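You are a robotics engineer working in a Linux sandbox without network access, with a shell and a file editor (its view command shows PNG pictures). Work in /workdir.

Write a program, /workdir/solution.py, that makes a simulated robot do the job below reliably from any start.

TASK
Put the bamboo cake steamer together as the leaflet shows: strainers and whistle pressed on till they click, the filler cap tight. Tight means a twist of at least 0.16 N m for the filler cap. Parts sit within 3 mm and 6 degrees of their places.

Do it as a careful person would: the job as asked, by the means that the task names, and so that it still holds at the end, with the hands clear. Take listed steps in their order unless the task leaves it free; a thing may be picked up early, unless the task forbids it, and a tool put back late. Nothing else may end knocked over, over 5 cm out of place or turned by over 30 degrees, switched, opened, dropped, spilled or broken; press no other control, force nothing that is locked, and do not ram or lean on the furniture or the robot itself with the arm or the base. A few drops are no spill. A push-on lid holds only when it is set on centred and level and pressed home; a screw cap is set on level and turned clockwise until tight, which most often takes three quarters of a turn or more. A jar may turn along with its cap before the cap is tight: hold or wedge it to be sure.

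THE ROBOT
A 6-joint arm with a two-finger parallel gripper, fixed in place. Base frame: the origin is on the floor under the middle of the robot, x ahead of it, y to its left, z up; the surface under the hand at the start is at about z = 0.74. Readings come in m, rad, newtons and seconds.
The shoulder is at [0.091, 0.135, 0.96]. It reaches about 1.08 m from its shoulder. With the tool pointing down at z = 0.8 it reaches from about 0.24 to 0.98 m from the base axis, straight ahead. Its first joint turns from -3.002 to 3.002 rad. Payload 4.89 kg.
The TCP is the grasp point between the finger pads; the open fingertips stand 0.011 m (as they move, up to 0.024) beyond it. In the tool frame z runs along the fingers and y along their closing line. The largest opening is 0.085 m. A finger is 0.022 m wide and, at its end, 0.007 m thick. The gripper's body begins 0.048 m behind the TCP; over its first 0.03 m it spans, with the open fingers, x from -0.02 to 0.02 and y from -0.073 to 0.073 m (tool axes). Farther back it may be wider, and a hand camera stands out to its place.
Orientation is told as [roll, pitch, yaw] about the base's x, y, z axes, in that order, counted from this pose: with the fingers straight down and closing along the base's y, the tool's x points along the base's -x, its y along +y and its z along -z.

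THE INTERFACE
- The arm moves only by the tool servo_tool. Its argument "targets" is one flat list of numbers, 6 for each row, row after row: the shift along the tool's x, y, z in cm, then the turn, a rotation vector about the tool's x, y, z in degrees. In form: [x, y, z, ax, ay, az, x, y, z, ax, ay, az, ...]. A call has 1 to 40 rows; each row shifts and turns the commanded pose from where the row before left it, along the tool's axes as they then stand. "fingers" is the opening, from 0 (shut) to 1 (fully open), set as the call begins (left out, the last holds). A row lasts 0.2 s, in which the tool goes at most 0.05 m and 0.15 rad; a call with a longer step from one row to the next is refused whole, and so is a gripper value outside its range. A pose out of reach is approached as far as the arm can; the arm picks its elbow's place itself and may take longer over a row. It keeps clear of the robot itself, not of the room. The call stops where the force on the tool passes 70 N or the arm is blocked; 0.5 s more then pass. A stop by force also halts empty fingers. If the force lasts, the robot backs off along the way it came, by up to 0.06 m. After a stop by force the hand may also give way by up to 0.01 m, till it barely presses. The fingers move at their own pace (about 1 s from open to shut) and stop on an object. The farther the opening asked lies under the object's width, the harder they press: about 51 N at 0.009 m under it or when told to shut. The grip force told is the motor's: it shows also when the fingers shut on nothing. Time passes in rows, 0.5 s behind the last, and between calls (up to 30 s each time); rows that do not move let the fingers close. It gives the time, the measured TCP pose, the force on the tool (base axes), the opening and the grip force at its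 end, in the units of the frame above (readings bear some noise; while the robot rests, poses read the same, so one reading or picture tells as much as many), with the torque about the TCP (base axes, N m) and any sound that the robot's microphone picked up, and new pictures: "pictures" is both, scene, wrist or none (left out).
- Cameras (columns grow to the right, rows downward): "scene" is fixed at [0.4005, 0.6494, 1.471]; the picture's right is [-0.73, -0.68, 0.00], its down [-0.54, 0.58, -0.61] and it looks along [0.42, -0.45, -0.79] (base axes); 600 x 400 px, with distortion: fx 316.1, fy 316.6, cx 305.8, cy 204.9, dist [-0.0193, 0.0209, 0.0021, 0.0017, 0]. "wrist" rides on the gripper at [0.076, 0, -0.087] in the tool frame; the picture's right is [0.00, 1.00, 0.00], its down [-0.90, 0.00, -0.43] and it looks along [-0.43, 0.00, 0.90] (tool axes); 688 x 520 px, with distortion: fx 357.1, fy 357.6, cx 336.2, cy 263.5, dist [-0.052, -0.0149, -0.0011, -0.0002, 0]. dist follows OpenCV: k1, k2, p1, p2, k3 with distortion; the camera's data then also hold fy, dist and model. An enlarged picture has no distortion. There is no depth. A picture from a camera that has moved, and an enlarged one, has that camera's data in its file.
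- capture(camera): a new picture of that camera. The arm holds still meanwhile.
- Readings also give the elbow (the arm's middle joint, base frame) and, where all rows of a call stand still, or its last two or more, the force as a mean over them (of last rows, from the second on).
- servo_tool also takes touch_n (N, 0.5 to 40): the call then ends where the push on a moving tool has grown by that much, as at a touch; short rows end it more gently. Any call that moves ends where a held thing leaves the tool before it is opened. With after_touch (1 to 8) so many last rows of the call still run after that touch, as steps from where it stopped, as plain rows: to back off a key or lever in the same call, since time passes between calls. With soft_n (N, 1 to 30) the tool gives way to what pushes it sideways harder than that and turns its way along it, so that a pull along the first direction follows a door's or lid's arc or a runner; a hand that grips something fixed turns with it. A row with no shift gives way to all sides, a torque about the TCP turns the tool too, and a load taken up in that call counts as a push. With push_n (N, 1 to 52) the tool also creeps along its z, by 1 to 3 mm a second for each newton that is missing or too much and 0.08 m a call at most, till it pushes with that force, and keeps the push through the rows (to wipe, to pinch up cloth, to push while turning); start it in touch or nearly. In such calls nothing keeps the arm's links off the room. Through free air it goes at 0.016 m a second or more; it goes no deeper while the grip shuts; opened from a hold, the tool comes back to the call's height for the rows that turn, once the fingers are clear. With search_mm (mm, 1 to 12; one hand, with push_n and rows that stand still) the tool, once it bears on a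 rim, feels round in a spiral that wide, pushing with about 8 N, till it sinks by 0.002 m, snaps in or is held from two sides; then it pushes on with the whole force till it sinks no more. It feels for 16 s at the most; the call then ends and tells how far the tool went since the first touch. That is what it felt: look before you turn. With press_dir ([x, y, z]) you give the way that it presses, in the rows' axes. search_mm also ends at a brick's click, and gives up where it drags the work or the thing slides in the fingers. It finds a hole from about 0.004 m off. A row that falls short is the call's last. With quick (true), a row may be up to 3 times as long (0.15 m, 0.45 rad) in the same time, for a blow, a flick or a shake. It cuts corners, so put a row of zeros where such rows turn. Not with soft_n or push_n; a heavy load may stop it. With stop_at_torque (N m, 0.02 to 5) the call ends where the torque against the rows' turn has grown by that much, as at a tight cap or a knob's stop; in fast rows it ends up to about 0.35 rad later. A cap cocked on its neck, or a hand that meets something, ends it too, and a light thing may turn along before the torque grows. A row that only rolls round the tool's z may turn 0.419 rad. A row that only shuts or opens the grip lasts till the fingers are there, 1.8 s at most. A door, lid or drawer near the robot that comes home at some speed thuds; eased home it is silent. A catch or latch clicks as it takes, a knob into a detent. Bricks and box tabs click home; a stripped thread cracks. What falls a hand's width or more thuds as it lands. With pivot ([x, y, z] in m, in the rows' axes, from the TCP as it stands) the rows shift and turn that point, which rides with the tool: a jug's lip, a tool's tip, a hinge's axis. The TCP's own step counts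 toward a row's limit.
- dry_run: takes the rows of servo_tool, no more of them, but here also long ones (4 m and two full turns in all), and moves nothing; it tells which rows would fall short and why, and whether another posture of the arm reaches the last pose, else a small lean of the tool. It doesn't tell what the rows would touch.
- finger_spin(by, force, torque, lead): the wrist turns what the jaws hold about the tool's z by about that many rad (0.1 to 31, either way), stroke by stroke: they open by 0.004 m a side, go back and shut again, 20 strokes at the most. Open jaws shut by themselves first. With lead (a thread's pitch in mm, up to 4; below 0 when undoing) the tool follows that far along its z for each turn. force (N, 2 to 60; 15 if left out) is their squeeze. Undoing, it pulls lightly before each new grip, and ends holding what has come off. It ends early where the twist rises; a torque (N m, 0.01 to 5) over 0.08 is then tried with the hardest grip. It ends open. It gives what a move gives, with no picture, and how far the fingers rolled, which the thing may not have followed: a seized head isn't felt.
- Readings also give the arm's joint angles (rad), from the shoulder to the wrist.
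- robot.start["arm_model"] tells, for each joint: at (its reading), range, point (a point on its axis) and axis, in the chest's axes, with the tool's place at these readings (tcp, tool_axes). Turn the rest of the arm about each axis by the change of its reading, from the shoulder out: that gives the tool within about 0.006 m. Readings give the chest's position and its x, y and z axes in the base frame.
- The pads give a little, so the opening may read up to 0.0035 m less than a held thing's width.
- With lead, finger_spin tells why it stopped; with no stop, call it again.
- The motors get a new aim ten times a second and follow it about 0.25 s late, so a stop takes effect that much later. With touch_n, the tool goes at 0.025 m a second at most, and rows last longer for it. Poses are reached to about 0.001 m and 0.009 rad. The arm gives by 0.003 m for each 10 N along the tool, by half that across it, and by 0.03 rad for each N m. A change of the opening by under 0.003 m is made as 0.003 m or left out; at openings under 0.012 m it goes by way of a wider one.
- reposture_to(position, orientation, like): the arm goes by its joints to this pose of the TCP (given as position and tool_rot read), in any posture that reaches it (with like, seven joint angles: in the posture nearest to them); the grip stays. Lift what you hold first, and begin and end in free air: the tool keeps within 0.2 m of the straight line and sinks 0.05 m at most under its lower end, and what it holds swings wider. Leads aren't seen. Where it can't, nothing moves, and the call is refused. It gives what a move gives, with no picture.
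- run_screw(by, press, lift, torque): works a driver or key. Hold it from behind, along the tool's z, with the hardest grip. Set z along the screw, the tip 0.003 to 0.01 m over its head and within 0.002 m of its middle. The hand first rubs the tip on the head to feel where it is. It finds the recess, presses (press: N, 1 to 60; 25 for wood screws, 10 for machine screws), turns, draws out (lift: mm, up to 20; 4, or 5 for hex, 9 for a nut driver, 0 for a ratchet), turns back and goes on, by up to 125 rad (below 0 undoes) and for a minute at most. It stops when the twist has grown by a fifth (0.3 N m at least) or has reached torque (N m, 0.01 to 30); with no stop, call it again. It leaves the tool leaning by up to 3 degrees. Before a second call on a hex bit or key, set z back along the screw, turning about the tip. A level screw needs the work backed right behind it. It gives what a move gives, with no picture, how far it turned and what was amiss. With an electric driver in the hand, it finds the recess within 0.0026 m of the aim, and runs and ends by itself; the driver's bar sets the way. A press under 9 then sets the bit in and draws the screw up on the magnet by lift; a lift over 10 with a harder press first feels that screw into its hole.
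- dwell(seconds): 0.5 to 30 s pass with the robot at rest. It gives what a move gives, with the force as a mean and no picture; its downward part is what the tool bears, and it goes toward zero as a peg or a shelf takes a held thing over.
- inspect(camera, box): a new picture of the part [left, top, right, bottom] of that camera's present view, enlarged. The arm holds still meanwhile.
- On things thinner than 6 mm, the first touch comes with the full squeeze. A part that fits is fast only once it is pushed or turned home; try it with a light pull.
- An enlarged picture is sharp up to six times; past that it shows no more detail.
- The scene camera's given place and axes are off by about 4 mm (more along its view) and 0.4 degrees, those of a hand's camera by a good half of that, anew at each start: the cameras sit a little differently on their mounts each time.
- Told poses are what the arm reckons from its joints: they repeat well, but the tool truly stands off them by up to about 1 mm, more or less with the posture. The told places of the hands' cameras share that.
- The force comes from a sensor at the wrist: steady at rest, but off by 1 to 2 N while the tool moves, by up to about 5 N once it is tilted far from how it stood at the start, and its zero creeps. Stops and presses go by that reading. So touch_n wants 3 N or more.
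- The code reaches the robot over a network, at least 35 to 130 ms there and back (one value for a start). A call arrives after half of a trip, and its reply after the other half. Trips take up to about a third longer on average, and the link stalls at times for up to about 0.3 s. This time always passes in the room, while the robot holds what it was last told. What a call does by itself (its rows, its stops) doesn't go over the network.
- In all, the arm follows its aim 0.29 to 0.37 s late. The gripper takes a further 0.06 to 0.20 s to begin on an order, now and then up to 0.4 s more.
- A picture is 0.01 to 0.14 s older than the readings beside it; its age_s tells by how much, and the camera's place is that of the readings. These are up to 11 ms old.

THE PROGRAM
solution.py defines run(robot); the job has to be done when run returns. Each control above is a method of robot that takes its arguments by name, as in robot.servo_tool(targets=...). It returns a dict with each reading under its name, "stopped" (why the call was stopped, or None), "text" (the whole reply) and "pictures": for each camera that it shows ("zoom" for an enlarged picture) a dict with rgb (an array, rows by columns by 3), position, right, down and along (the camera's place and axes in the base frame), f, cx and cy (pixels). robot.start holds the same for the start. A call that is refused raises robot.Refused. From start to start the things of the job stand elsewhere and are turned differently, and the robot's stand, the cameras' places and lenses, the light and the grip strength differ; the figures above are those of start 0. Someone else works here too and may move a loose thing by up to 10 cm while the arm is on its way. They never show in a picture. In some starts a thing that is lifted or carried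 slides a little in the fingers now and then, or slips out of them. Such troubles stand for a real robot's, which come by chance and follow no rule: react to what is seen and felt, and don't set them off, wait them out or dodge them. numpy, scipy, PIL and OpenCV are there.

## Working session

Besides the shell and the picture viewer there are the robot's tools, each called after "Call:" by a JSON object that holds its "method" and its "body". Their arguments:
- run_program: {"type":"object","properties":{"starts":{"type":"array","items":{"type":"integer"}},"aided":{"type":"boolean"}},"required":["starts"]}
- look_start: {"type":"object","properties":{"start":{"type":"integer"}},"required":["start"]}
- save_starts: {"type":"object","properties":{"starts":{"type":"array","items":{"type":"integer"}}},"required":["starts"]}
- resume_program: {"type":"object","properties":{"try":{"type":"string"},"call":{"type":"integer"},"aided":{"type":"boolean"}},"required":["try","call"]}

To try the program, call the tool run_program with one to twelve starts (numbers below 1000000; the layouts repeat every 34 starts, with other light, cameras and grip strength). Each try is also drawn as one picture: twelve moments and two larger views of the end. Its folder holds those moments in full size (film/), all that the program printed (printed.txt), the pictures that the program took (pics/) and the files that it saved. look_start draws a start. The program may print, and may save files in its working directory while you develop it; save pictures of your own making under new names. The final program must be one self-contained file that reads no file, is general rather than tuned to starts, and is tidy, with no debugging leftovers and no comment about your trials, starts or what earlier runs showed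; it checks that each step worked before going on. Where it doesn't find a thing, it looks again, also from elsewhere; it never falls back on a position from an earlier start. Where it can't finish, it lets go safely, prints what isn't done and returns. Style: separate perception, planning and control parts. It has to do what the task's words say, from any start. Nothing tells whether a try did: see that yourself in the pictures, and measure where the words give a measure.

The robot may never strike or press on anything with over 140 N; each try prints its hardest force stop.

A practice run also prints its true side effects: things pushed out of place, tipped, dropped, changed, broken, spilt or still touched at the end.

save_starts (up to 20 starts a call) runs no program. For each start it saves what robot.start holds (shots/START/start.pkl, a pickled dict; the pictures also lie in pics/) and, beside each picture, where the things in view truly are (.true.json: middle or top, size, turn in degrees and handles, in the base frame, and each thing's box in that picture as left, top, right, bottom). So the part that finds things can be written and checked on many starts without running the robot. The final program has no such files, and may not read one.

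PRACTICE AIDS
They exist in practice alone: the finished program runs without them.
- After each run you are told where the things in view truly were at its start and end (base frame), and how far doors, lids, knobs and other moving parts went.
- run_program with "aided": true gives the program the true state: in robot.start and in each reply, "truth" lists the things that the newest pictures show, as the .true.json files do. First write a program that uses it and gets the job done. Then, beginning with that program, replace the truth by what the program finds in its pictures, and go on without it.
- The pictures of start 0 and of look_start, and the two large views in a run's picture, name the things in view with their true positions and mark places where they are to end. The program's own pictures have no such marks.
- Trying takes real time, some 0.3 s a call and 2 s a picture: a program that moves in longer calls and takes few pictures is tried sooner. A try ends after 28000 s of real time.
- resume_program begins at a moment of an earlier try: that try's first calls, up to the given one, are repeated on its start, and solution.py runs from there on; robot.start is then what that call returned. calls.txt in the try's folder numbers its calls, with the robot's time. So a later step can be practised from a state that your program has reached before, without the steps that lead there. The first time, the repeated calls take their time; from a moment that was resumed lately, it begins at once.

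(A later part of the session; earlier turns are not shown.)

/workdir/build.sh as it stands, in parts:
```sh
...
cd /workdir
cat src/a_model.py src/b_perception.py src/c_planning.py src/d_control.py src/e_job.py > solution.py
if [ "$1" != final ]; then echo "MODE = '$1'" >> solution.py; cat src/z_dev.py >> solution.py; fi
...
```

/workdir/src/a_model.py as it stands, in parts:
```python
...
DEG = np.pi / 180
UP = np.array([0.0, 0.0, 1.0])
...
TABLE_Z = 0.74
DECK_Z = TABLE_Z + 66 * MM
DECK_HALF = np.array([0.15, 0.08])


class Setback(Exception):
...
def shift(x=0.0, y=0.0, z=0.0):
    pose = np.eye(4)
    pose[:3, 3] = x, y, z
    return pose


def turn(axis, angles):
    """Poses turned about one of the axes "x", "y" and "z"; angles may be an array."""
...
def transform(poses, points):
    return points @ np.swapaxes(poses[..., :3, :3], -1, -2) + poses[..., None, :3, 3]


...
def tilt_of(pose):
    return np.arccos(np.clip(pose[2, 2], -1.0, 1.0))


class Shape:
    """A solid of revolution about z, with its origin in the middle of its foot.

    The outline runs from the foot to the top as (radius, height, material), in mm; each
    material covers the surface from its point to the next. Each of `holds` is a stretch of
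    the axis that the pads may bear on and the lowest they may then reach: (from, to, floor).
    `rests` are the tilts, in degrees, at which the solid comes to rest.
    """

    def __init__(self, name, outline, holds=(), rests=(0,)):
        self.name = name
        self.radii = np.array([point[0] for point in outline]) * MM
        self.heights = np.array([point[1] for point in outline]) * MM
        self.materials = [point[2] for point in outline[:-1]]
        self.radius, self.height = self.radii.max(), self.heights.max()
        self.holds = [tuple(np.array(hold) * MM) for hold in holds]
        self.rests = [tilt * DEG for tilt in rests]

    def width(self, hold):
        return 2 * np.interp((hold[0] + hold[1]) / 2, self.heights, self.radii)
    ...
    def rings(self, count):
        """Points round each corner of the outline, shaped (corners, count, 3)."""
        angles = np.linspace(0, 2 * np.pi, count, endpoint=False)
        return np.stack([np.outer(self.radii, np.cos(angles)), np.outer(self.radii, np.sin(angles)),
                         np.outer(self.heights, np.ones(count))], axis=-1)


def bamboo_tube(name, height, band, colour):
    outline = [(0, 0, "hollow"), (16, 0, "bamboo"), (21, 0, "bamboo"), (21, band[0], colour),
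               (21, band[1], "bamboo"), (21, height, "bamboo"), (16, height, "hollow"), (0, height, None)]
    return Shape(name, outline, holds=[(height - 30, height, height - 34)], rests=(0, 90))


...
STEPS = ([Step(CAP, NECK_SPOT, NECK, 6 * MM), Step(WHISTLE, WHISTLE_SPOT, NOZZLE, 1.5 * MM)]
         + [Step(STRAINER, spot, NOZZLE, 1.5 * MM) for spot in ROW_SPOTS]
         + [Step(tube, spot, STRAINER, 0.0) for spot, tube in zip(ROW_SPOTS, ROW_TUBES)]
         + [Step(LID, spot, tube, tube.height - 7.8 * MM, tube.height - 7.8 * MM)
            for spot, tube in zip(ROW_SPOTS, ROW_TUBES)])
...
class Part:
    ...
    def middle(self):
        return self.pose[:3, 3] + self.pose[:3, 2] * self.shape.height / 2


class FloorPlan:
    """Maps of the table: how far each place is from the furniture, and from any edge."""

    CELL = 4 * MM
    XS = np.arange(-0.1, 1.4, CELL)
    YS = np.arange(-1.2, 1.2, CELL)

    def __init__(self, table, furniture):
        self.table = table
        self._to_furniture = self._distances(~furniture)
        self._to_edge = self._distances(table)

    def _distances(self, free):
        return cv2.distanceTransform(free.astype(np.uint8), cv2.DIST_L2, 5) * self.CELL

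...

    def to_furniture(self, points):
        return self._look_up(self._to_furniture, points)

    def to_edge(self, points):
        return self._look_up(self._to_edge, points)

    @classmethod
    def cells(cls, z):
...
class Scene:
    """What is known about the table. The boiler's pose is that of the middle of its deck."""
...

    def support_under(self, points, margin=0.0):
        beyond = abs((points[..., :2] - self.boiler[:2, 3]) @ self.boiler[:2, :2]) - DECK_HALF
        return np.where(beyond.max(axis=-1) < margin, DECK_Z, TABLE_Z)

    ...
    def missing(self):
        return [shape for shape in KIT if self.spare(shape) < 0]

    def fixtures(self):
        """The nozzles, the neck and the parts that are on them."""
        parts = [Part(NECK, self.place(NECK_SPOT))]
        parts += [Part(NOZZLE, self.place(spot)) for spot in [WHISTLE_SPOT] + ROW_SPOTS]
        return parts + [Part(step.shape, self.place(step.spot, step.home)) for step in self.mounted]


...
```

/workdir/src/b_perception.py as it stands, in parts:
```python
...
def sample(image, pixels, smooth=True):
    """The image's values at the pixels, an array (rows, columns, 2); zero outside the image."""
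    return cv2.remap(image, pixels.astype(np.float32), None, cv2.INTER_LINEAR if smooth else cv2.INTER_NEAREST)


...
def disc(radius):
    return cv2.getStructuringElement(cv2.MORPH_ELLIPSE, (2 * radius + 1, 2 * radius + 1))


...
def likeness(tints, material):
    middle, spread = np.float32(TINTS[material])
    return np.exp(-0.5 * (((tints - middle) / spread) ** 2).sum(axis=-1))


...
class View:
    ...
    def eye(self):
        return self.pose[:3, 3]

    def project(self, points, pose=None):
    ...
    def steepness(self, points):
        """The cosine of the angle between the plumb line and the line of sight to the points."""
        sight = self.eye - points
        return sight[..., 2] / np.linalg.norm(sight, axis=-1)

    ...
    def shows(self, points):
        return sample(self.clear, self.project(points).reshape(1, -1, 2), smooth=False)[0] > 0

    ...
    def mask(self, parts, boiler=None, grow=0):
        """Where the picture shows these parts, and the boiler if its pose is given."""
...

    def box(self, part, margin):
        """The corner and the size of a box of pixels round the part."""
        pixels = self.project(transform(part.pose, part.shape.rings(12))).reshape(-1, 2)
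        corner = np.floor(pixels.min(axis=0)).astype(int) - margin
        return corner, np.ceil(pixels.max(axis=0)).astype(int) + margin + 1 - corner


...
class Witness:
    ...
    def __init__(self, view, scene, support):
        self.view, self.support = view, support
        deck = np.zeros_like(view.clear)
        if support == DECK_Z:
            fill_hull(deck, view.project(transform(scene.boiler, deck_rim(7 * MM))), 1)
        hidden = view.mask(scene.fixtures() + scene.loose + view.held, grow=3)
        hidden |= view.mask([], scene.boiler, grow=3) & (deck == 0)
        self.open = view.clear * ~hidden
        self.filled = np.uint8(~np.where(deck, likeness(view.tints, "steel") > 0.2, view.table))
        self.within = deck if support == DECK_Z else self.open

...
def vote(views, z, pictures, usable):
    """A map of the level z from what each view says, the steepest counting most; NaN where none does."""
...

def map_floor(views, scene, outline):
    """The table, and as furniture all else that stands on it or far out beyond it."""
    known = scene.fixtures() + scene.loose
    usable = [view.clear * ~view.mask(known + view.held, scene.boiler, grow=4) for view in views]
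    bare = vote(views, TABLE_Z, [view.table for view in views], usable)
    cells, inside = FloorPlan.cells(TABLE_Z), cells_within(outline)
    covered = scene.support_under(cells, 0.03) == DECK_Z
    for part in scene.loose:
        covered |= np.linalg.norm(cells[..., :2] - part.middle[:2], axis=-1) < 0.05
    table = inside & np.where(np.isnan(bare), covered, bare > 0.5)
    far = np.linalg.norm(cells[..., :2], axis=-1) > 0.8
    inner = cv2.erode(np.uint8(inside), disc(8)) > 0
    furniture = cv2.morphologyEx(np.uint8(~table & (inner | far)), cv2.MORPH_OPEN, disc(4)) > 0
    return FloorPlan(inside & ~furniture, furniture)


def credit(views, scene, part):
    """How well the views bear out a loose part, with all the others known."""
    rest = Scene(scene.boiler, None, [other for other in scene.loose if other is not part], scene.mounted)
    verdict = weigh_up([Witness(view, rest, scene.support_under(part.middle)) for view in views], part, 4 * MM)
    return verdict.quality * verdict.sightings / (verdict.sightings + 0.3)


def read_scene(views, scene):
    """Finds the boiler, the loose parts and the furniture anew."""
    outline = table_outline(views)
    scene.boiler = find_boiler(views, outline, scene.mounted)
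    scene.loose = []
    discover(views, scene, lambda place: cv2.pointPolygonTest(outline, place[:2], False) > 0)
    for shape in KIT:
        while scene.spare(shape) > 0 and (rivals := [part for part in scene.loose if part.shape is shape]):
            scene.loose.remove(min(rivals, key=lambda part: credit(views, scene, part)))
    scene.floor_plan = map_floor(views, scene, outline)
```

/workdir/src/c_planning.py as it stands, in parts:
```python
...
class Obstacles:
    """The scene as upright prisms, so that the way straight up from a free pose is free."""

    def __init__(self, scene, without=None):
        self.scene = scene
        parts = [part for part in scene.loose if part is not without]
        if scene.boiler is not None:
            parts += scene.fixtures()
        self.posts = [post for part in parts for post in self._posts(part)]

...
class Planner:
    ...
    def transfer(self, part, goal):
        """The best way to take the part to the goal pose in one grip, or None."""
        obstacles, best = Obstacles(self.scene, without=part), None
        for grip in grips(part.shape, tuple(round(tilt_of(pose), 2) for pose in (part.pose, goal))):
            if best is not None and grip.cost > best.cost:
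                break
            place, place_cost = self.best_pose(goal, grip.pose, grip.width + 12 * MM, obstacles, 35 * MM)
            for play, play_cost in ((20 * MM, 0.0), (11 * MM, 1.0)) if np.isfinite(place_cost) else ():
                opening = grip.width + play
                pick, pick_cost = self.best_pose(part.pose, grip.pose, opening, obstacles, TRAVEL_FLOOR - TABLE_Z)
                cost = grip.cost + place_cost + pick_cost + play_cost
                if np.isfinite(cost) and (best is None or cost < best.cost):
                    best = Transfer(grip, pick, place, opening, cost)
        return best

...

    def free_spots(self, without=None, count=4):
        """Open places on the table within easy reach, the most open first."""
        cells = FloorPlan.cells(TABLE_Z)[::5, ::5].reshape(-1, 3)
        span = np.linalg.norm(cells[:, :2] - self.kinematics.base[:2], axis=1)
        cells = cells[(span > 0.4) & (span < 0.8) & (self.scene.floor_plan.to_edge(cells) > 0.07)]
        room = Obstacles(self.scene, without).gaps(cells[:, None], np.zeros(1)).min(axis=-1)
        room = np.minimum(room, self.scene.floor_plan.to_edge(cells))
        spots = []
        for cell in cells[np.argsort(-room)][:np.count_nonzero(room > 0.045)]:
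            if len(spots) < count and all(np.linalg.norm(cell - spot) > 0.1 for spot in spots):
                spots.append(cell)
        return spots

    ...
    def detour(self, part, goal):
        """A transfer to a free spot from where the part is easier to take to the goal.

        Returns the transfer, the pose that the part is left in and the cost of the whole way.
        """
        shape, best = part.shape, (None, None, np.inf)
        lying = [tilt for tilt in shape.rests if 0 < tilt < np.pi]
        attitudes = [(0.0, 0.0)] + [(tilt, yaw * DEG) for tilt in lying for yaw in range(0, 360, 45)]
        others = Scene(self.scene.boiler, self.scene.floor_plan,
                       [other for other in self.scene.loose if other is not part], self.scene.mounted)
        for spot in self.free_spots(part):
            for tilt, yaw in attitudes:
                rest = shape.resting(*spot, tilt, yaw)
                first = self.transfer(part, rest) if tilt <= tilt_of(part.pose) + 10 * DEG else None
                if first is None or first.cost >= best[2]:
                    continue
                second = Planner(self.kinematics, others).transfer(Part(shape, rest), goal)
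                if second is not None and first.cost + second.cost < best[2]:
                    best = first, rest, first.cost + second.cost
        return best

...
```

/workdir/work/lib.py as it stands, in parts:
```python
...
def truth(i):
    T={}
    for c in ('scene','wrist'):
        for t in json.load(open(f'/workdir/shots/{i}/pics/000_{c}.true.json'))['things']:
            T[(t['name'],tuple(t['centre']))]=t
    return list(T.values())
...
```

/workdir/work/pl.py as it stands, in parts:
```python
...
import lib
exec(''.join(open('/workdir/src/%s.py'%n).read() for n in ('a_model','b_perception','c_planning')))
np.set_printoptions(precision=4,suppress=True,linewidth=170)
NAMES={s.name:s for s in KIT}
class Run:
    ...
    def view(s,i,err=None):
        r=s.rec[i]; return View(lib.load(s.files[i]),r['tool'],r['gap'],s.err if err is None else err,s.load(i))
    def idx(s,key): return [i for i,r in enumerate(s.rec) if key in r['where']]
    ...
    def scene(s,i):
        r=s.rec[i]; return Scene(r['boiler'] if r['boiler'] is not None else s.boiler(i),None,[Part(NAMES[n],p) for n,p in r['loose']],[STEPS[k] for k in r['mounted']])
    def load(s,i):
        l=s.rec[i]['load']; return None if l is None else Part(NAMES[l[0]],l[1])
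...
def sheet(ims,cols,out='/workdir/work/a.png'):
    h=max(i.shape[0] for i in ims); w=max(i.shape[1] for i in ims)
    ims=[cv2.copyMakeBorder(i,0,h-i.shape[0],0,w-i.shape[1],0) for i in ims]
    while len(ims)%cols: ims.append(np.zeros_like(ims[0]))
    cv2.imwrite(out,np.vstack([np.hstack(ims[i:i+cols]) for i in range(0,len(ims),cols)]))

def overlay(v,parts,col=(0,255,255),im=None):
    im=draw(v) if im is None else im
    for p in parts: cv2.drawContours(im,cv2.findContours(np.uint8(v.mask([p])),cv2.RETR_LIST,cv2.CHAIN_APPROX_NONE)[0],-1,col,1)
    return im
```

```bash
cd /workdir/work && python3 - <<'E'
from pl import *
R=Run('012_start19')
I=[i for i in range(57,66)]
ims=[]
for i in I:
    v=R.view(i); p=np.array([0.788,0.587,0.76])
    print(i,v.project(p),v.shows(p))
sc=R.scene(66)
best=[i for i in I if R.view(i).shows(np.array([0.788,0.587,0.76]))[0]][:2]
sheet([overlay(R.view(i),sc.loose) for i in best],2)
E
cd /workdir/runs; v(){ sed -n "$2p" $1/log.txt | grep -v settle | cut -c1-190 | sed 's/  */ /g; s/ M \[[^]]*\]//'; echo ---; }; v 012_start19 295,340; grep -n 'slipped' -B8 012_start1[78]/log.txt | cut -c1-200 | sed 's/  */ /g; s/ M \[[^]]*\]//'
```

```text
57 [495.1335 192.8183] [ True]
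58 [283.2382 424.3067] [ True]
59 [624.951  310.3561] [ True]
60 [889.8569 -21.5294] [False]
61 [-140.0721  391.2587] [False]
62 [ -4.2869 224.6407] [False]
63 [280.518  147.1629] [ True]
64 [561.0191 210.2537] [ True]
65 [373.7307 -26.1394] [False]
247 t558 travel<approach<pick_up<fetch 25 {'fingers': 0.729} p [0.7364 0.682 0.8572] F [ 0.2 0.5 -0.1] gap 0.0603 
250 PIC 33 find_again<approach<pick_up<fetch
 SEEN short bamboo tube [0.737 0.679] t0 q0.73 m0.60 e1.1
251 t563 slide<pick_up<fetch 2 p [0.7375 0.6803 0.8556] F [ 0.8 0.7 -0.4] gap 0.0603 
252 t566 slide<pick_up<fetch 15 {'touch_n': 5} p [0.7373 0.68 0.7861] F [-0.1 0.8 0.2] gap 0.0603 
253 t568 set_fingers<pick_up<fetch 1 {'fingers': 0.0} p [0.7372 0.68 0.7862] F [0.2 1.4 0.1] gap 0.0411 
254 t570 slide<pick_up<fetch 5 p [0.737 0.6797 0.8545] F [ 0.6 0.1 -0.1] gap 0.0403 
255 t579 travel<look_at<slide_on 40 p [0.6503 0.3869 0.8989] F [ 0. -0.3 -0.9] gap 0.0403 
256 t580 travel<look_at<slide_on 2 p [0.6504 0.387 0.899 ] F [-0.1 -0.4 -1. ] gap 0.0403 
259 PIC 34 look_at<slide_on
 HELD short bamboo tube [0.651 0.391] t15 q0.00 m0.00 e27.1 WRONG(short bamboo tube t45) unmoved 0.19 match 0.41 [ 2.6 -1.9] -9.4 SLID
 BOILER err [-0.9 -0.2]
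260 t585 travel<slide_on 11 p [0.6935 0.3178 0.8842] F [-0.3 0.1 0.3] gap 0.0403 
261 t587 slide<slide_on 28 {'touch_n': 4} p [0.6936 0.3179 0.8804] F [-1.4 0. -0.4] gap 0.0403 STOP stopped in row 6: the force on the tool changed by as much as was 
262 t590 bear_down<slide_on 3 {'push_n': 9, 'search_mm': 5} p [0.6931 0.318 0.8729] F [-0.3 0.6 -0.1] gap 0.0403 STOP stopped in row 3: it sank and bears again, or is
263 t592 slide<rise<slide_on 6 p [0.6933 0.318 0.893 ] F [-0.7 -0.4 -1.7] gap 0.0403 
264 t594 travel<look_at<slide_on 7 p [0.6539 0.3857 0.9001] F [-0.3 -0.2 -0.5] gap 0.0403 
267 PIC 35 look_at<slide_on
 HELD short bamboo tube [0.651 0.391] t14 q0.00 m0.00 e26.4 WRONG(short bamboo tube t92) unmoved 0.12 match 0.15 [-4.4 -0.8] -0.7 
 BOILER err [-1.2 -0.2]
268 t600 travel<slide_on 11 p [0.6931 0.3177 0.8846] F [-0.4 -0.4 -0.5] gap 0.0403 
269 t603 slide<slide_on 28 {'touch_n': 4} p [0.6935 0.3182 0.8733] F [-0.2 -0.7 -0.4] gap 0.0403 STOP stopped in row 14: the force on the tool changed by as much as was
270 t620 bear_down<slide_on 3 {'push_n': 9, 'search_mm': 5} p [0.6987 0.3192 0.8696] F [-0.1 3.5 6.2] gap 0.0403 
271 t622 slide<rise<slide_on 6 p [0.6984 0.3167 0.8854] F [-0.8 -1. -1.5] gap 0.0403 
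272 t624 travel<look_at<slide_on 7 p [0.6536 0.3849 0.8969] F [-0.2 -1.2 -1.1] gap 0.0403 
275 PIC 36 look_at<slide_on
 HELD short bamboo tube [0.651 0.391] t14 q0.00 m0.00 e26.5 WRONG(short bamboo tube t105) unmoved 0.11 match 0.11 [-4.7 -0.3] -0.3 
 BOILER err [-1.2 -0.2]
276 t629 travel<slide_on 11 p [0.6931 0.3176 0.8841] F [-0.4 -0.7 -1. ] gap 0.0403 
277 t633 slide<slide_on 28 {'touch_n': 4} p [0.6928 0.3182 0.8695] F [-0.9 0. -0.6] gap 0.0403 STOP stopped in row 15: the force on the tool changed by as much as was
278 t635 bear_down<slide_on 8 {'push_n': 10} p [0.6928 0.3184 0.8694] F [-2.7 -1.7 9.4] gap 0.0403 
279 t652 bear_down<slide_on 3 {'push_n': 9, 'search_mm': 5} p [0.6953 0.3231 0.8692] F [-3.7 1. 5.9] gap 0.0403 
280 t654 slide<rise<slide_on 6 p [0.6957 0.3221 0.8854] F [-0.6 -0.4 -0.9] gap 0.0403 
!!!!! short bamboo tube 1: the short bamboo tube 1 does not slide on
281 t660 travel<put_down<free_the_hand 26 p [ 0.6188 -0.0206 0.8816] F [ 0.3 0.1 -0.3] gap 0.0403 
284 t664 slide<put_down<free_the_hand 4 p [ 0.6203 -0.0201 0.8084] F [ 0.3 -0.7 -0.8] gap 0.0403 
---
012_start18/log.txt-165-152 t340 slide<settle<travel<approach<pick_up<fetch 2 p [0.548 0.2607 0.8597] F [ 0. -1.3 3.1] gap 0.0357 
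012_start18/log.txt-166-153 PIC 26 find_again<approach<pick_up<fetch
012_start18/log.txt-167- SEEN tall bamboo tube [0.481 0.343] t0 q0.86 m0.61 e0.9; steam whistle [0.529 0.273] t97 q0.76 m0.62 e1.2; brass strainer [0.449 0.248] t0 q0.82 m0.61 e1.2
012_start18/log.txt-168-154 t344 slide<pick_up<fetch 2 p [0.549 0.2605 0.8596] F [ 0.3 -1.4 2.9] gap 0.0357 
012_start18/log.txt-169-155 t348 slide<pick_up<fetch 20 {'touch_n': 5} p [0.549 0.2608 0.7676] F [ 0.1 -1.6 3.6] gap 0.0357 
012_start18/log.txt-170-156 t350 set_fingers<pick_up<fetch 1 {'fingers': 0.0} p [0.5491 0.2608 0.7677] F [ 0.3 -1.7 3.8] gap 0.0159 
012_start18/log.txt-171-157 t352 slide<pick_up<fetch 7 p [0.5482 0.261 0.8598] F [-0.8 -1.9 2.1] gap 0.0159 
012_start18/log.txt-172-158 t354 travel<look_at<slide_on 26 p [0.5873 0.2945 0.8835] F [-0.7 -1.3 2.7] gap 0.0 STOP stopped in row 10: the held thing left the tool; the command
012_start18/log.txt:173:!!!!! steam whistle: the steam whistle has slipped out of the fingers
```

View /workdir/work/a.png

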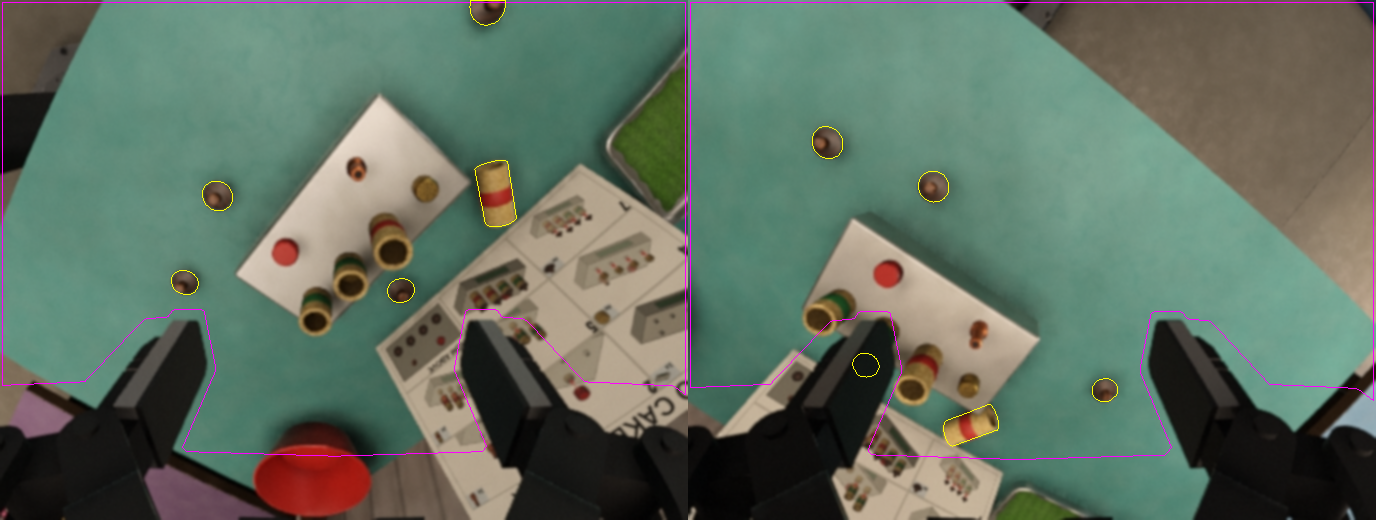

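```bash
cd /workdir/work && cat tp.py | head -30; cat > t5.py <<'E'
from pl import *
import pickle
R=Run('012_start19')
start=pickle.load(open('/workdir/shots/0/start.pkl','rb')) if os.path.exists('/workdir/shots/0/start.pkl') else None
print(os.listdir('/workdir/shots'))
sc=R.scene(66)
views=[R.view(i) for i in range(57,66)]
read_scene(views,sc)
pickle.dump((sc.boiler,sc.floor_plan._to_furniture,sc.floor_plan._to_edge,sc.floor_plan.table,[(p.shape.name,p.pose) for p in sc.loose],[STEPS.index(m) for m in sc.mounted]),open('sc19.pkl','wb'))
fp=sc.floor_plan
im=np.zeros(fp.table.shape+(3,),np.uint8); im[fp.table]=(120,160,90); im[fp._to_furniture==0]=(60,60,200)
cells=FloorPlan.cells(0); im[sc.support_under(cells)==DECK_Z]=(200,200,200)
for p in sc.loose:
    for q in transform(p.pose,p.shape.rings(16).reshape(-1,3)): im[int((q[0]-fp.XS[0])/fp.CELL),int((q[1]-fp.YS[0])/fp.CELL)]=(0,255,255)
cv2.imwrite('a.png',cv2.resize(im[::-1,::-1][:, 20:350],None,fx=2,fy=2,interpolation=0))
print([ (t['name'],t['centre'],t.get('size'),t.get('yaw'),t.get('tilt')) for t in R.rec[57]['truth'] if t['name'] not in NAMES])
E
python3 t5.py; ls /workdir/runs/012_start19/film
```

```text
import sys,time
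sys.path.insert(0,'/workdir/work')
from lib import truth,start
exec(open('/workdir/src/a_model.py').read()+open('/workdir/src/c_planning.py').read())
NAMES={s.name:s for s in KIT}
def scene_of(i):
    sc=Scene()
    fur=np.zeros(FloorPlan.cells(0).shape[:2],bool); cells=FloorPlan.cells(0)
    for t in truth(i):
        c=t['centre']
        if t['name']=='putu boiler': sc.boiler=shift(c[0],c[1],DECK_Z)@turn('z',t['yaw']*DEG)
        elif t['name'] in NAMES:
            s=NAMES[t['name']]; sc.loose.append(Part(s,s.resting(c[0],c[1],TABLE_Z,t['tilt']*DEG,t['yaw']*DEG)))
    span=np.hypot(cells[...,0],cells[...,1])
    az=np.arctan2(sc.boiler[1,3],sc.boiler[0,3]); d=cells[...,0]*np.cos(az)+cells[...,1]*np.sin(az)
    sc.floor_plan=FloorPlan((d>0.35)&(span<1.2),span>1.25)
    return sc
if __name__=='__main__':
  for i in map(int,sys.argv[1:]):
    sc=scene_of(i); st=start(i); k=Kinematics(st); pl=Planner(k,sc)
    p=np.eye(4); p[:3,:3]=Rotation.from_euler('xyz',st['tool_rot']).as_matrix(); p=p@FINGERS_DOWN; p[:3,3]=st['position']
    c=k.coordinates(p); assert abs(k.poses(c)-p).max()<1e-6
    t0=time.time(); out=[]
    for step in STEPS[:2]:
        goal=sc.place(step.spot,step.home)
        c=[(pl.transfer(q,goal),q) for q in sc.loose if q.shape is step.shape]
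        if not c: out.append('--'); sc.mounted.append(step); continue
        ok=[x for x in c if x[0]]
        if not ok:
            f,rest,cost=pl.detour(c[0][1],goal); q=c[0][1]
['3', '23', '33', '8', '5', '17', '26', '27', '21', '9', '2', '11', '25', '13', '6', '14', '19', '29', '30', '24', '7', '0', '31', '22', '20', '10', '18', '15', '32', '12', '16', '4', '1', '28']
[('putu boiler', [0.658, 0.422, 0.779], [0.3, 0.16, 0.078], 91.0, 0)]
00_0s.png
01_42s.png
02_110s.png
03_154s.png
04_222s.png
05_308s.png
06_436s.png
07_599s.png
08_830s.png
09_969s.png
10_1140s.png
11_1315s.png
```

View /workdir/work/a.png

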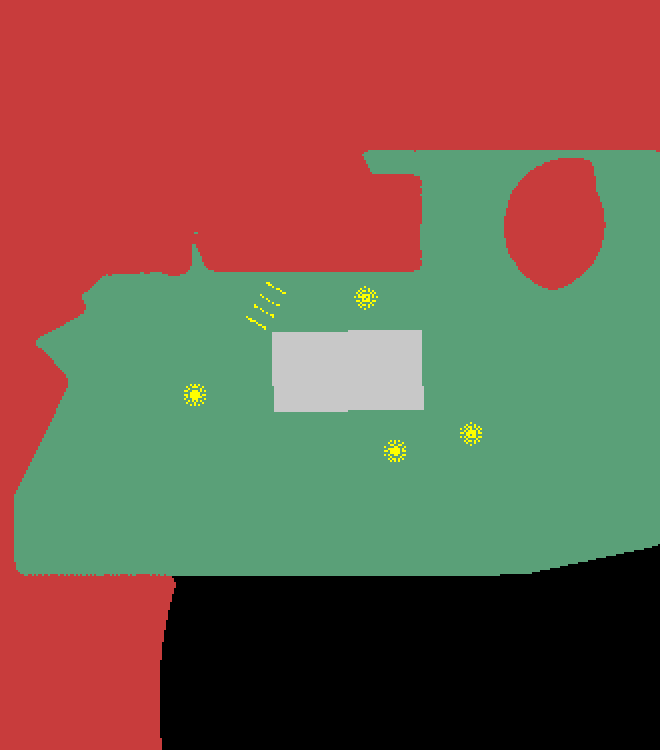

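```bash
cd /workdir/work && python3 - <<'E'
import cv2,numpy as np,glob,json
ims=[cv2.imread('/workdir/runs/012_start19/film/11_1315s.png')]
print(ims[0].shape)
for s in (19,0,30):
    ims.append(cv2.imread(glob.glob('/workdir/shots/%d/pics/*scene.png'%s)[0]))
ims=[cv2.resize(i,(690,460)) for i in ims]
cv2.imwrite('a.png',np.vstack([np.hstack(ims[:2]),np.hstack(ims[2:])]))
names={}
for f in glob.glob('/workdir/shots/*/pics/*.true.json'):
    d=json.load(open(f))
    for t in (d if isinstance(d,list) else d.get('things',[])): names.setdefault(t['name'],[]).append(t.get('size'))
for n,v in names.items(): print(n,len(v),v[0])
E
```

```text
(400, 640, 3)
putu boiler 68 [0.3, 0.16, 0.078]
short bamboo tube 136 [0.042, 0.042, 0.056]
tube lid 272 [0.042, 0.042, 0.031]
tall bamboo tube 136 [0.042, 0.042, 0.08]
brass strainer 272 [0.03, 0.03, 0.021]
filler cap 66 [0.034, 0.034, 0.019]
steam whistle 68 [0.024, 0.024, 0.046]
```

View /workdir/work/a.png

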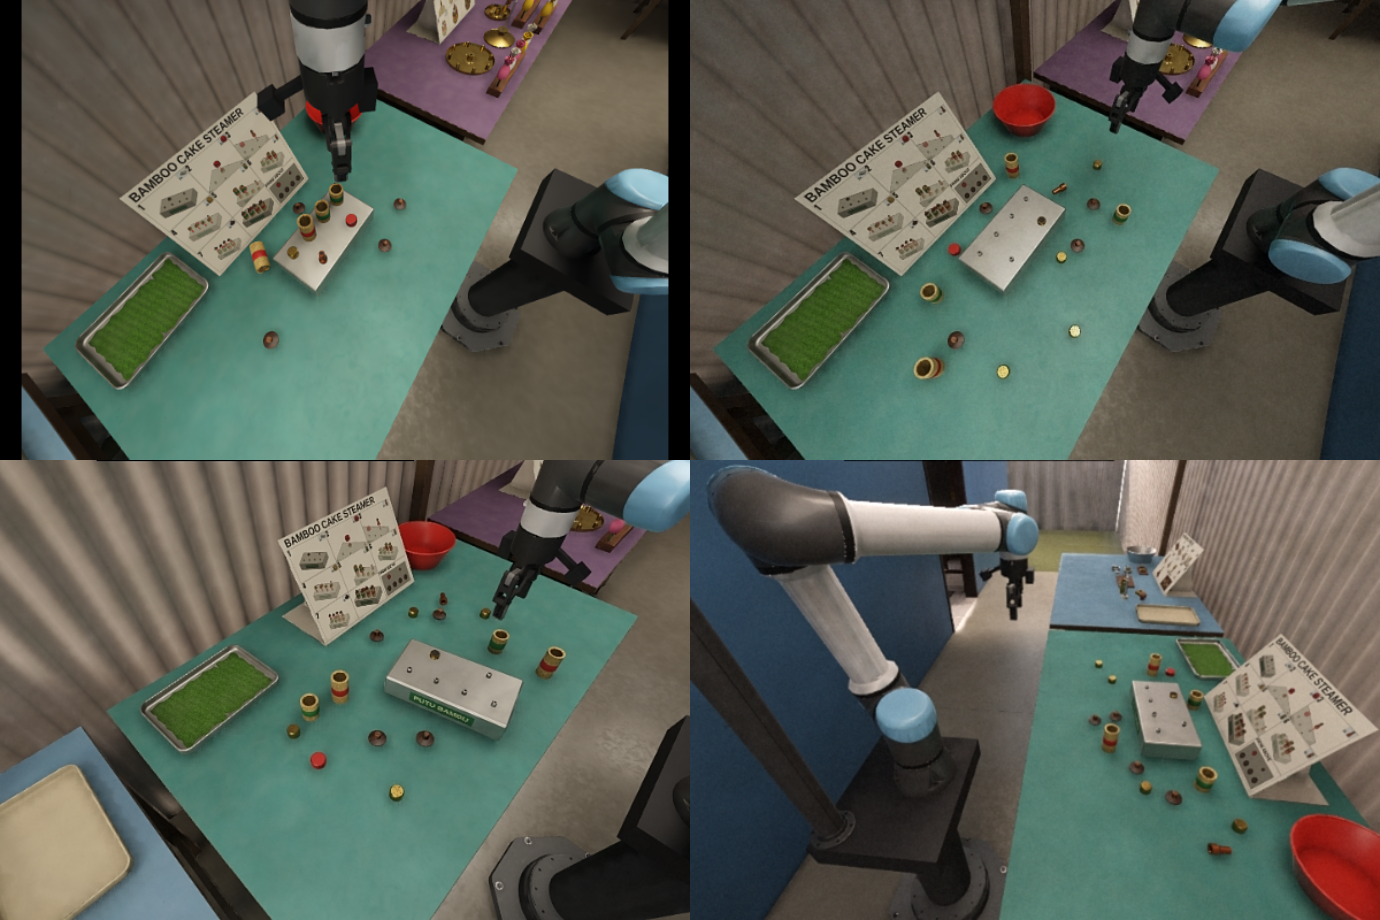

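```bash
cd /workdir/runs && python3 - <<'E'
import re,glob,numpy as np
d={}
for f in glob.glob('012_*/log.txt'):
    for l in open(f):
        m=re.match(r'\s+HELD (.*?) \[.*unmoved ([\d.]+) match ([\d.]+)',l)
        if m: d.setdefault(m[1],[]).append(float(m[3]))
for k,v in d.items(): print(k,len(v),np.sort(v)[:6],np.median(v))
E
grep -n 'OUT OF REACH' 012_start21/log.txt | head -8 | cut -c1-200 | sed 's/  */ /g; s/ M \[[^]]*\]//'; grep -n 'OUT OF REACH' 012_start18/log.txt | head -5 | cut -c1-200; head -c 600 012_start21/calls.txt; ls 012_start21; grep -c . 012_start21/calls.txt; grep -i -m3 'reach' 012_start21/calls.txt | cut -c1-600; python3 - <<'E'
import pickle
s=pickle.load(open('/workdir/shots/21/start.pkl','rb')); print(s['arm_model']['range'], s['arm_model']['at'], s['arm_model']['point'][0], s['chest position'])
E
```

```text
filler cap 10 [0.55 0.57 0.57 0.58 0.6  0.61] 0.605
steam whistle 9 [0.52 0.55 0.55 0.57 0.58 0.59] 0.58
brass strainer 36 [0.47 0.48 0.5  0.52 0.52 0.52] 0.57
short bamboo tube 21 [0.11 0.15 0.33 0.41 0.41 0.42] 0.5
tall bamboo tube 17 [0.44 0.45 0.48 0.48 0.49 0.49] 0.5
tube lid 32 [0.31 0.33 0.35 0.37 0.39 0.4 ] 0.51
104:97 t228 slide<settle<travel<go_high<sweep<survey 2 p [ 0.604 -0.4594 1.1607] F [ 0. -0.7 -0.4] gap 0.058 OUT OF REACH
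106:99 t230 slide<settle<travel<go_high<sweep<survey 2 p [ 0.6039 -0.4593 1.1598] F [-0.2 0. 0. ] gap 0.058 OUT OF REACH
108:101 t232 slide<settle<travel<go_high<sweep<survey 2 p [ 0.6038 -0.4594 1.1598] F [0.1 0. 0.4] gap 0.058 OUT OF REACH
110:103 t233 slide<settle<travel<go_high<sweep<survey 2 p [ 0.6039 -0.4594 1.1598] F [ 0.5 -0.1 0.1] gap 0.058 OUT OF REACH
119:112 t249 travel<sweep<survey 14 p [ 0.0029 -0.5891 1.1614] F [ 0.6 0.1 -0.1] gap 0.0853 OUT OF REACH
122:115 t252 slide<settle<travel<sweep<survey 10 p [ 0.0034 -0.5892 1.1614] F [ 0.5 -0.6 0.2] gap 0.0853 OUT OF REACH
124:117 t253 slide<settle<travel<sweep<survey 10 p [ 0.0034 -0.5892 1.1614] F [ 0.7 -0.4 -0.1] gap 0.0853 OUT OF REACH
126:119 t255 slide<settle<travel<sweep<survey 10 p [ 0.0034 -0.5892 1.1614] F [ 0.9 -0.2 0. ] gap 0.0853 OUT OF REACH
1 0.9 s servo_tool
2 3.0 s servo_tool
3 3.9 s servo_tool
4 3.9 s capture
5 7.7 s servo_tool
6 7.7 s capture
7 11.3 s servo_tool
8 11.3 s capture
9 16.7 s servo_tool
10 16.8 s capture
11 20.3 s servo_tool
12 21.2 s servo_tool
13 22.3 s servo_tool
14 22.4 s capture
15 28.8 s servo_tool
16 28.9 s capture
17 32.5 s servo_tool
18 33.4 s servo_tool
19 34.4 s servo_tool
20 34.5 s capture
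21 38.1 s servo_tool
22 39.0 s servo_tool
23 40.1 s servo_tool
24 40.1 s capture
25 43.8 s servo_tool
26 44.7 s servo_tool
27 45.8 s servo_tool
28 45.8 s capture
29 49.5 s servo_tool
30 49.5 s capture
31 67.0 s servocalls.txt
film
film.png
log.txt
pics
printed.txt
rec.pkl
solution.py
179
[[-2.96706, 2.96706], [-1.65806, 1.95477], [0.0, 0.0], [0.03491, 2.86234], [-1.15192, 4.76475], [-2.96706, 2.96706], [-3.05433, 3.05433]] [-1.51809, 0.2803, 0.0, 1.41895, 1.7003, 1.5708, -1.51879] [0.06, 0.0, 0.0] [0.0, 0.0, 0.9598]
```

```bash
cd /workdir/work && python3 - <<'E'
from lib import truth,start
import numpy as np
for i in range(34):
    s=start(i); T=truth(i); P=np.array([t['centre'][:2] for t in T]); b=np.array(s['arm_model']['point'][0])+s['chest position']
    az=np.degrees(np.arctan2(P[:,1]-b[1],P[:,0]-b[0])); r=np.hypot(*(P-b[:2]).T)
    print(i,'base',b[:2].round(2),'tcp',np.round(s['position'][:2],2),'x %.2f..%.2f'%(P[:,0].min(),P[:,0].max()),'az %.0f..%.0f'%(az.min(),az.max()),'r %.2f..%.2f'%(r.min(),r.max()), 'j1',s['arm_model']['range'][0][1], 'j7',s['arm_model']['range'][6][1]) if i%3==0 or P[:,0].min()<0.3 else None
E
grep -h 'sweep' ../runs/01[12]*/log.txt | grep -o 'p \[[^]]*\]' | tr -d 'p[]' | sort -g | head -30 | awk 'NR%4==1'; sed -n 92,103p ../runs/012_start21/log.txt | cut -c1-250
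```

```text
0 base [ 0.06 -0.  ] tcp [0.56 0.02] x 0.46..0.88 az -24..38 r 0.44..0.85 j1 2.96706 j7 3.05433
3 base [0.06 0.  ] tcp [0.35 0.41] x 0.45..0.86 az 4..54 r 0.49..0.97 j1 2.96706 j7 3.05433
5 base [0.06 0.  ] tcp [ 0.13 -0.53] x 0.22..0.86 az -72..-6 r 0.48..0.85 j1 2.96706 j7 3.05433
6 base [0.06 0.  ] tcp [0.32 0.44] x 0.43..0.84 az -0..52 r 0.50..0.94 j1 2.96706 j7 3.05433
9 base [0.06 0.  ] tcp [0.64 0.04] x 0.46..0.84 az -8..56 r 0.40..0.95 j1 2.96706 j7 3.05433
12 base [ 0.06 -0.  ] tcp [0.41 0.17] x 0.35..0.74 az 1..59 r 0.41..1.04 j1 2.96706 j7 3.05433
15 base [ 0.06 -0.  ] tcp [0.42 0.32] x 0.45..0.92 az 2..53 r 0.44..0.97 j1 2.96706 j7 3.05433
18 base [0.06 0.  ] tcp [0.56 0.24] x 0.37..0.80 az 14..66 r 0.46..1.05 j1 2.96706 j7 3.05433
21 base [0.06 0.  ] tcp [ 0.23 -0.6 ] x 0.21..0.80 az -73..-22 r 0.47..0.89 j1 2.96706 j7 3.05433
24 base [0.06 0.  ] tcp [ 0.49 -0.29] x 0.45..1.09 az -46..3 r 0.56..1.03 j1 2.96706 j7 3.05433
27 base [ 0.06 -0.  ] tcp [0.27 0.37] x 0.44..0.87 az 4..57 r 0.41..0.96 j1 2.96706 j7 3.05433
30 base [0.06 0.  ] tcp [0.24 0.39] x 0.50..0.85 az -8..53 r 0.52..0.96 j1 2.96706 j7 3.05433
31 base [0.06 0.  ] tcp [ 0.6  -0.09] x 0.26..0.85 az -70..-10 r 0.43..0.85 j1 2.96706 j7 3.05433
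33 base [0.06 0.  ] tcp [ 0.45 -0.04] x 0.39..0.79 az -1..58 r 0.44..0.93 j1 2.96706 j7 3.05433
 -0.012  -0.6298  1.1613
 -0.012  -0.6298  1.1613
 -0.012  -0.6298  1.1613
 -0.012  -0.6298  1.1613
 -0.012  -0.6298  1.1613
 -0.012  -0.6298  1.1613
 -0.012  -0.6298  1.1613
 -0.012  -0.6298  1.1613
86 t213 screw_tight 2  p [ 0.635  -0.4915  0.8298] F [-0.1 -0.5 -0.7] M [ 0.02 -0.01  0.07] gap 0.0332   
87 t214 screw_tight 2  p [ 0.6349 -0.4915  0.8298] F [0.1 0.2 0.1] M [ 0.   -0.02  0.04] gap 0.0332   
88 t216 screw_tight 2  p [ 0.6349 -0.4915  0.8298] F [ 0.5  0.  -0.1] M [0.01 0.06 0.05] gap 0.0332   
89 t217 screw_tight 2  p [ 0.6349 -0.4916  0.8298] F [ 0.1 -0.8  0.4] M [0.05 0.13 0.06] gap 0.0332   
90 t218 screw_tight 2  p [ 0.6349 -0.4916  0.8298] F [2.4 0.3 0.4] M [-0.02  0.12  0.09] gap 0.0332   
91 t219 screw_tight 2  p [ 0.6349 -0.4916  0.8298] F [ 2.9  0.8 -0.5] M [ 0.   -0.01  0.06] gap 0.0332   
92 t220 set_fingers<screw_tight 1 {'fingers': 0.588} p [ 0.634  -0.4923  0.8301] F [ 0.1 -0.1 -0.3] M [0.02 0.01 0.  ] gap 0.05   
!!!!! filler cap: a move was refused: row 1 steps farther than a row can; nothing moved
93 t221 set_fingers<free_the_hand 1 {'fingers': 0.682} p [ 0.6341 -0.4923  0.8301] F [ 0.   0.2 -0.3] M [-0.02 -0.01  0.02] gap 0.058   
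94 t223 withdraw<free_the_hand 6  p [ 0.6337 -0.4922  0.8624] F [ 0.2 -0.3 -0.9] M [ 0.05  0.03 -0.01] gap 0.058   
95 t226 travel<go_high<sweep<survey 12  p [ 0.604  -0.4595  1.1607] F [ 0.  -0.7 -0.9] M [0.11 0.   0.  ] gap 0.058   
96 t227 settle<travel<go_high<sweep<survey 1  p [ 0.604  -0.4595  1.1606] F [-0.2 -0.6 -0.6] M [ 0.11 -0.03  0.  ] gap 0.058   
```

```bash
cd /workdir/work && cat > t6.py <<'E'
from pl import *
def foot_line(fp,inside=None):
    fur=np.uint8(fp._to_furniture==0); edge=np.uint8((cv2.dilate(fur,disc(1))>0)&fp.table)
    pts=FloorPlan.cells(0)[edge>0][:,:2]
    pts=pts[np.linalg.norm(pts,axis=1)<1.3]
    best=None
    for a in np.arange(0,180,0.5)*DEG:
        n=np.array([np.cos(a),np.sin(a)]); d=pts@n
        h,e=np.histogram(d,np.arange(-1.5,1.5,0.004)); h=h[:-1]+h[1:]
        k=np.argmax(h)
        if best is None or h[k]>best[0]: best=(h[k],n,e[k+1])
    _,n,d=best; on=pts[abs(pts@n-d)<0.005]; t=np.array([-n[1],n[0]]); s=np.sort(on@t)
    runs=np.split(s,np.flatnonzero(np.diff(s)>0.02)+1); r=max(runs,key=np.ptp)
    if d<0: n,d=-n,-d
    return n,d,t,r[0],r[-1]
for name in sys.argv[1:]:
    R=Run(name); I=R.idx('survey'); I=[i for i in I if i<18]
    sc=Scene(); views=[R.view(i) for i in I]; read_scene(views,sc)
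    n,d,t,a,b=foot_line(sc.floor_plan)
    out=[]
    for lean in range(10,50,2):
        u,v=np.meshgrid(np.linspace(a+.03,b-.03,120),np.linspace(0.02,0.2,60))
        P=np.zeros(u.shape+(3,)); P[...,:2]=u[...,None]*t+(d+v[...,None]*np.sin(lean*DEG))*n; P[...,2]=TABLE_Z+v*np.cos(lean*DEG)
        ims=[(sample(w.rgb[...,1],w.project(P)),sample(w.clear,w.project(P),False)>0) for w in views]
        c=[]
        for i in range(len(ims)):
            for j in range(i):
                m=ims[i][1]&ims[j][1]
                if m.mean()>0.3: c.append(np.corrcoef(ims[i][0][m],ims[j][0][m])[0,1])
        out.append((round(np.mean(c),2),lean))
    print(name,n,'d %.3f'%d,'len %.3f'%(b-a),sorted(out)[-2:])
E
python3 t6.py 012_start19 012_start21 012_start24 011_start0 011_start5 012_start18
```

```text
012_start19 [1. 0.] d 1.092 len 0.592 [(np.float64(nan), 46), (np.float64(nan), 48)]
012_start21 [0.7071 0.7071] d 0.688 len 0.696 [(np.float64(0.6), 46), (np.float64(0.61), 48)]
012_start24 [ 0.7133 -0.7009] d 0.960 len 0.371 [(np.float64(0.94), 28), (np.float64(0.96), 30)]
011_start0 [0. 1.] d 0.688 len 0.684 [(np.float64(0.69), 46), (np.float64(0.7), 48)]
011_start5 [0.7071 0.7071] d 0.740 len 0.758 [(np.float64(0.39), 46), (np.float64(0.41), 48)]
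012_start18 [1. 0.] d 1.096 len 0.584 [(np.float64(nan), 46), (np.float64(nan), 48)]
numpy/_core/fromnumeric.py:3860: RuntimeWarning: Mean of empty slice.
  return _methods._mean(a, axis=axis, dtype=dtype,
numpy/_core/_methods.py:144: RuntimeWarning: invalid value encountered in scalar divide
  ret = ret.dtype.type(ret / rcount)
```

```bash
cd /workdir && cp -r src src_012 && python3 - <<'E'
import re
def sub(f,a,b,n=1):
    s=open(f).read(); assert s.count(a)>=1,(f,a); 
    if n==1: assert s.count(a)==1,(f,a,s.count(a))
    open(f,'w').write(s.replace(a,b))
A,B,C,D,E_=['src/%s.py'%n for n in ('a_model','b_perception','c_planning','d_control','e_job')]
# ---- model
sub(A,'''DECK_HALF = np.array([0.15, 0.08])
''','''DECK_HALF = np.array([0.15, 0.08])
LEAFLET_LEAN = 24 * DEG  # it stands leaning back by at least this much
''')
sub(A,'''    `rests` are the tilts, in degrees, at which the solid comes to rest.
    """

    def __init__(self, name, outline, holds=(), rests=(0,)):
        self.name = name
''','''    `rests` are the tilts, in degrees, at which the solid comes to rest.
    """

    def __init__(self, name, outline, holds=(), rests=(0,), reversible=False):
        self.name, self.reversible = name, reversible
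''')
sub(A,"holds=[(height - 30, height, height - 34)], rests=(0, 90))","holds=[(height - 35, height, height - 38)], rests=(0, 90), reversible=True)")
sub(A,'''        return self.pose[:3, 3] + self.pose[:3, 2] * self.shape.height / 2

''','''        return self.pose[:3, 3] + self.pose[:3, 2] * self.shape.height / 2

    def readings(self):
        """The poses that the part may be taken to have: either end of a lying tube may be its top."""
        if self.shape.reversible and tilt_of(self.pose) > 45 * DEG:
            return [self.pose, self.pose @ shift(z=self.shape.height) @ turn("y", np.pi)]
        return [self.pose]

''')
sub(A,'''    """Maps of the table: how far each place is from the furniture, and from any edge."""
''','''    """Maps of the table: how far each place is from the furniture, and from any edge.

    `leaflet` is the foot of the leaflet from end to end, with its back on the left, or None.
    A plan is `sure` if it was made with all parts found, so that none passes for furniture.
    """
''')
sub(A,'''    def __init__(self, table, furniture):
        self.table = table
''','''    def __init__(self, table, furniture, leaflet, sure):
        self.furniture, self.leaflet, self.sure = furniture, leaflet, sure
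''')
sub(A,'''    def to_furniture(self, points):
        return''','''    def to_furniture(self, points):
        if self.leaflet is not None:
            start, span = self.leaflet[0], self.leaflet[1] - self.leaflet[0]
            before = abs((points - start) @ span / (span @ span) - 0.5) < 0.5
            setback = before * (points[..., 2] - TABLE_Z) * np.tan(LEAFLET_LEAN)
            points = points - setback[..., None] * np.cross(UP, span) / np.linalg.norm(span)
        return''')
# ---- perception
sub(B,'''    def box(self, part, margin):''','''    def footprints(self, floor_plan):
        """Where the picture shows the furniture's footprints."""
        canvas = np.zeros_like(self.clear)
        cells = FloorPlan.cells(TABLE_Z)[floor_plan.furniture]
        columns, rows = np.rint(self.project(cells[self.steepness(cells) > 0.5])).astype(int).T
        inside = (columns >= 0) & (columns < self.size[0]) & (rows >= 0) & (rows < self.size[1])
        canvas[rows[inside], columns[inside]] = 1
        return cv2.dilate(canvas, disc(int(FloorPlan.CELL * self.focal[0] / (self.eye[2] - TABLE_Z)) + 1)) > 0

    def box(self, part, margin):''')
sub(B,'''        hidden |= view.mask([], scene.boiler, grow=3) & (deck == 0)
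''','''        hidden |= view.mask([], scene.boiler, grow=3) & (deck == 0)
        if support == TABLE_Z and scene.floor_plan is not None and scene.floor_plan.sure:
            hidden |= view.footprints(scene.floor_plan)
''')
sub(B,'''def map_floor(views''','''def find_leaflet(views, furniture, table):
    """The ends of the leaflet's foot: the longest straight line at which paper meets the table."""
    paper = vote(views, TABLE_Z, [likeness(view.tints, "steel") > 0.2 for view in views], [view.clear for view in views])
    border = cv2.dilate(np.uint8(furniture & (paper > 0.5)), disc(2)) * table
    lines = cv2.HoughLinesP(border, 1, 0.5 * DEG, 40, minLineLength=0.25 / FloorPlan.CELL, maxLineGap=3)
    if lines is None:
        return None
    ends = [FloorPlan.cells(TABLE_Z)[line[1::2], line[::2]] for line in lines[:, 0]]
    start, end = max(ends, key=lambda pair: np.linalg.norm(pair[1] - pair[0]))
    return np.array([start, end] if np.cross(start, end)[2] < 0 else [end, start])


def map_floor(views''')
sub(B,'''    return FloorPlan(inside & ~furniture, furniture)''','''    leaflet = find_leaflet(views, furniture, inner & ~furniture)
    return FloorPlan(inside & ~furniture, furniture, leaflet, sure=not scene.missing())''')
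sub(B,'''    scene.floor_plan = map_floor(views, scene, outline)''','''    if scene.floor_plan is None or not scene.floor_plan.sure or not scene.missing():
        scene.floor_plan = map_floor(views, scene, outline)''')
sub(B,'''    rest = Scene(scene.boiler, None, [other for other in scene.loose if other is not part], scene.mounted)
''','''    rest = scene.without(part)
''')
sub(A,'''    def support_under(self''','''    def without(self, part):
        return Scene(self.boiler, self.floor_plan, [other for other in self.loose if other is not part], self.mounted)

    def support_under(self''')
sub(C,'''        others = Scene(self.scene.boiler, self.scene.floor_plan,
                       [other for other in self.scene.loose if other is not part], self.scene.mounted)
''','''        onward = Planner(self.kinematics, self.scene.without(part))
''')
sub(C,"Planner(self.kinematics, others).transfer(","onward.transfer(")
sub(C,'''    def __init__(self, scene, without=None):
        self.scene = scene
        parts = [part for part in scene.loose if part is not without]
        if scene.boiler is not None:
            parts += scene.fixtures()
''','''    def __init__(self, scene):
        self.scene = scene
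        parts = scene.loose + (scene.fixtures() if scene.boiler is not None else [])
''')
s=open(C).read().replace("Obstacles(self.scene, without=part)","Obstacles(self.scene.without(part))").replace("Obstacles(self.scene, without)","Obstacles(self.scene.without(part))").replace("def free_spots(self, without=None,","def free_spots(self, part=None,"); open(C,'w').write(s)
E
cd work; cat > t6.py <<'E'
from pl import *
for name in sys.argv[1:]:
    R=Run(name); I=R.idx('survey'); I=[i for i in I if i<18]
    sc=Scene(); views=[R.view(i) for i in I]; t=time.time(); read_scene(views,sc); t1=time.time()-t; n=len(sc.loose); t=time.time(); read_scene(views,sc)
    L=sc.floor_plan.leaflet; span=L[1]-L[0]; back=np.cross(UP,span)/np.linalg.norm(span); out=[]
    for lean in range(10,50,2):
        u,v=np.meshgrid(np.linspace(.1,.9,120),np.linspace(0.02,0.2,60))
        P=L[0]+u[...,None]*span+v[...,None]*(np.sin(lean*DEG)*back+np.cos(lean*DEG)*UP)
        ims=[(sample(w.rgb[...,1],w.project(P)),sample(w.clear,w.project(P),False)>0) for w in views]
        c=[np.corrcoef(ims[i][0][m],ims[j][0][m])[0,1] for i in range(len(ims)) for j in range(i) if (m:=ims[i][1]&ims[j][1]).mean()>0.3]
        out.append((round(float(np.mean(c)),2),lean))
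    print(name,L[:,:2].ravel(),'len %.3f'%np.linalg.norm(span),max(out),n,len(sc.loose),'%.1f %.1f'%(t1,time.time()-t))
E
python3 t6.py 012_start19 012_start21 012_start24 011_start0 011_start5 012_start18 011_start3 011_start12
```

```text
012_start19 [0.856 0.708 0.852 0.28 ] len 0.428 (0.95, 28) 14 14 14.8 18.6Traceback (most recent call last):
  File "/workdir/work/t6.py", line 5, in <module>
    L=sc.floor_plan.leaflet; span=L[1]-L[0]; back=np.cross(UP,span)/np.linalg.norm(span); out=[]
                                  ~^^^
TypeError: 'NoneType' object is not subscriptable
```

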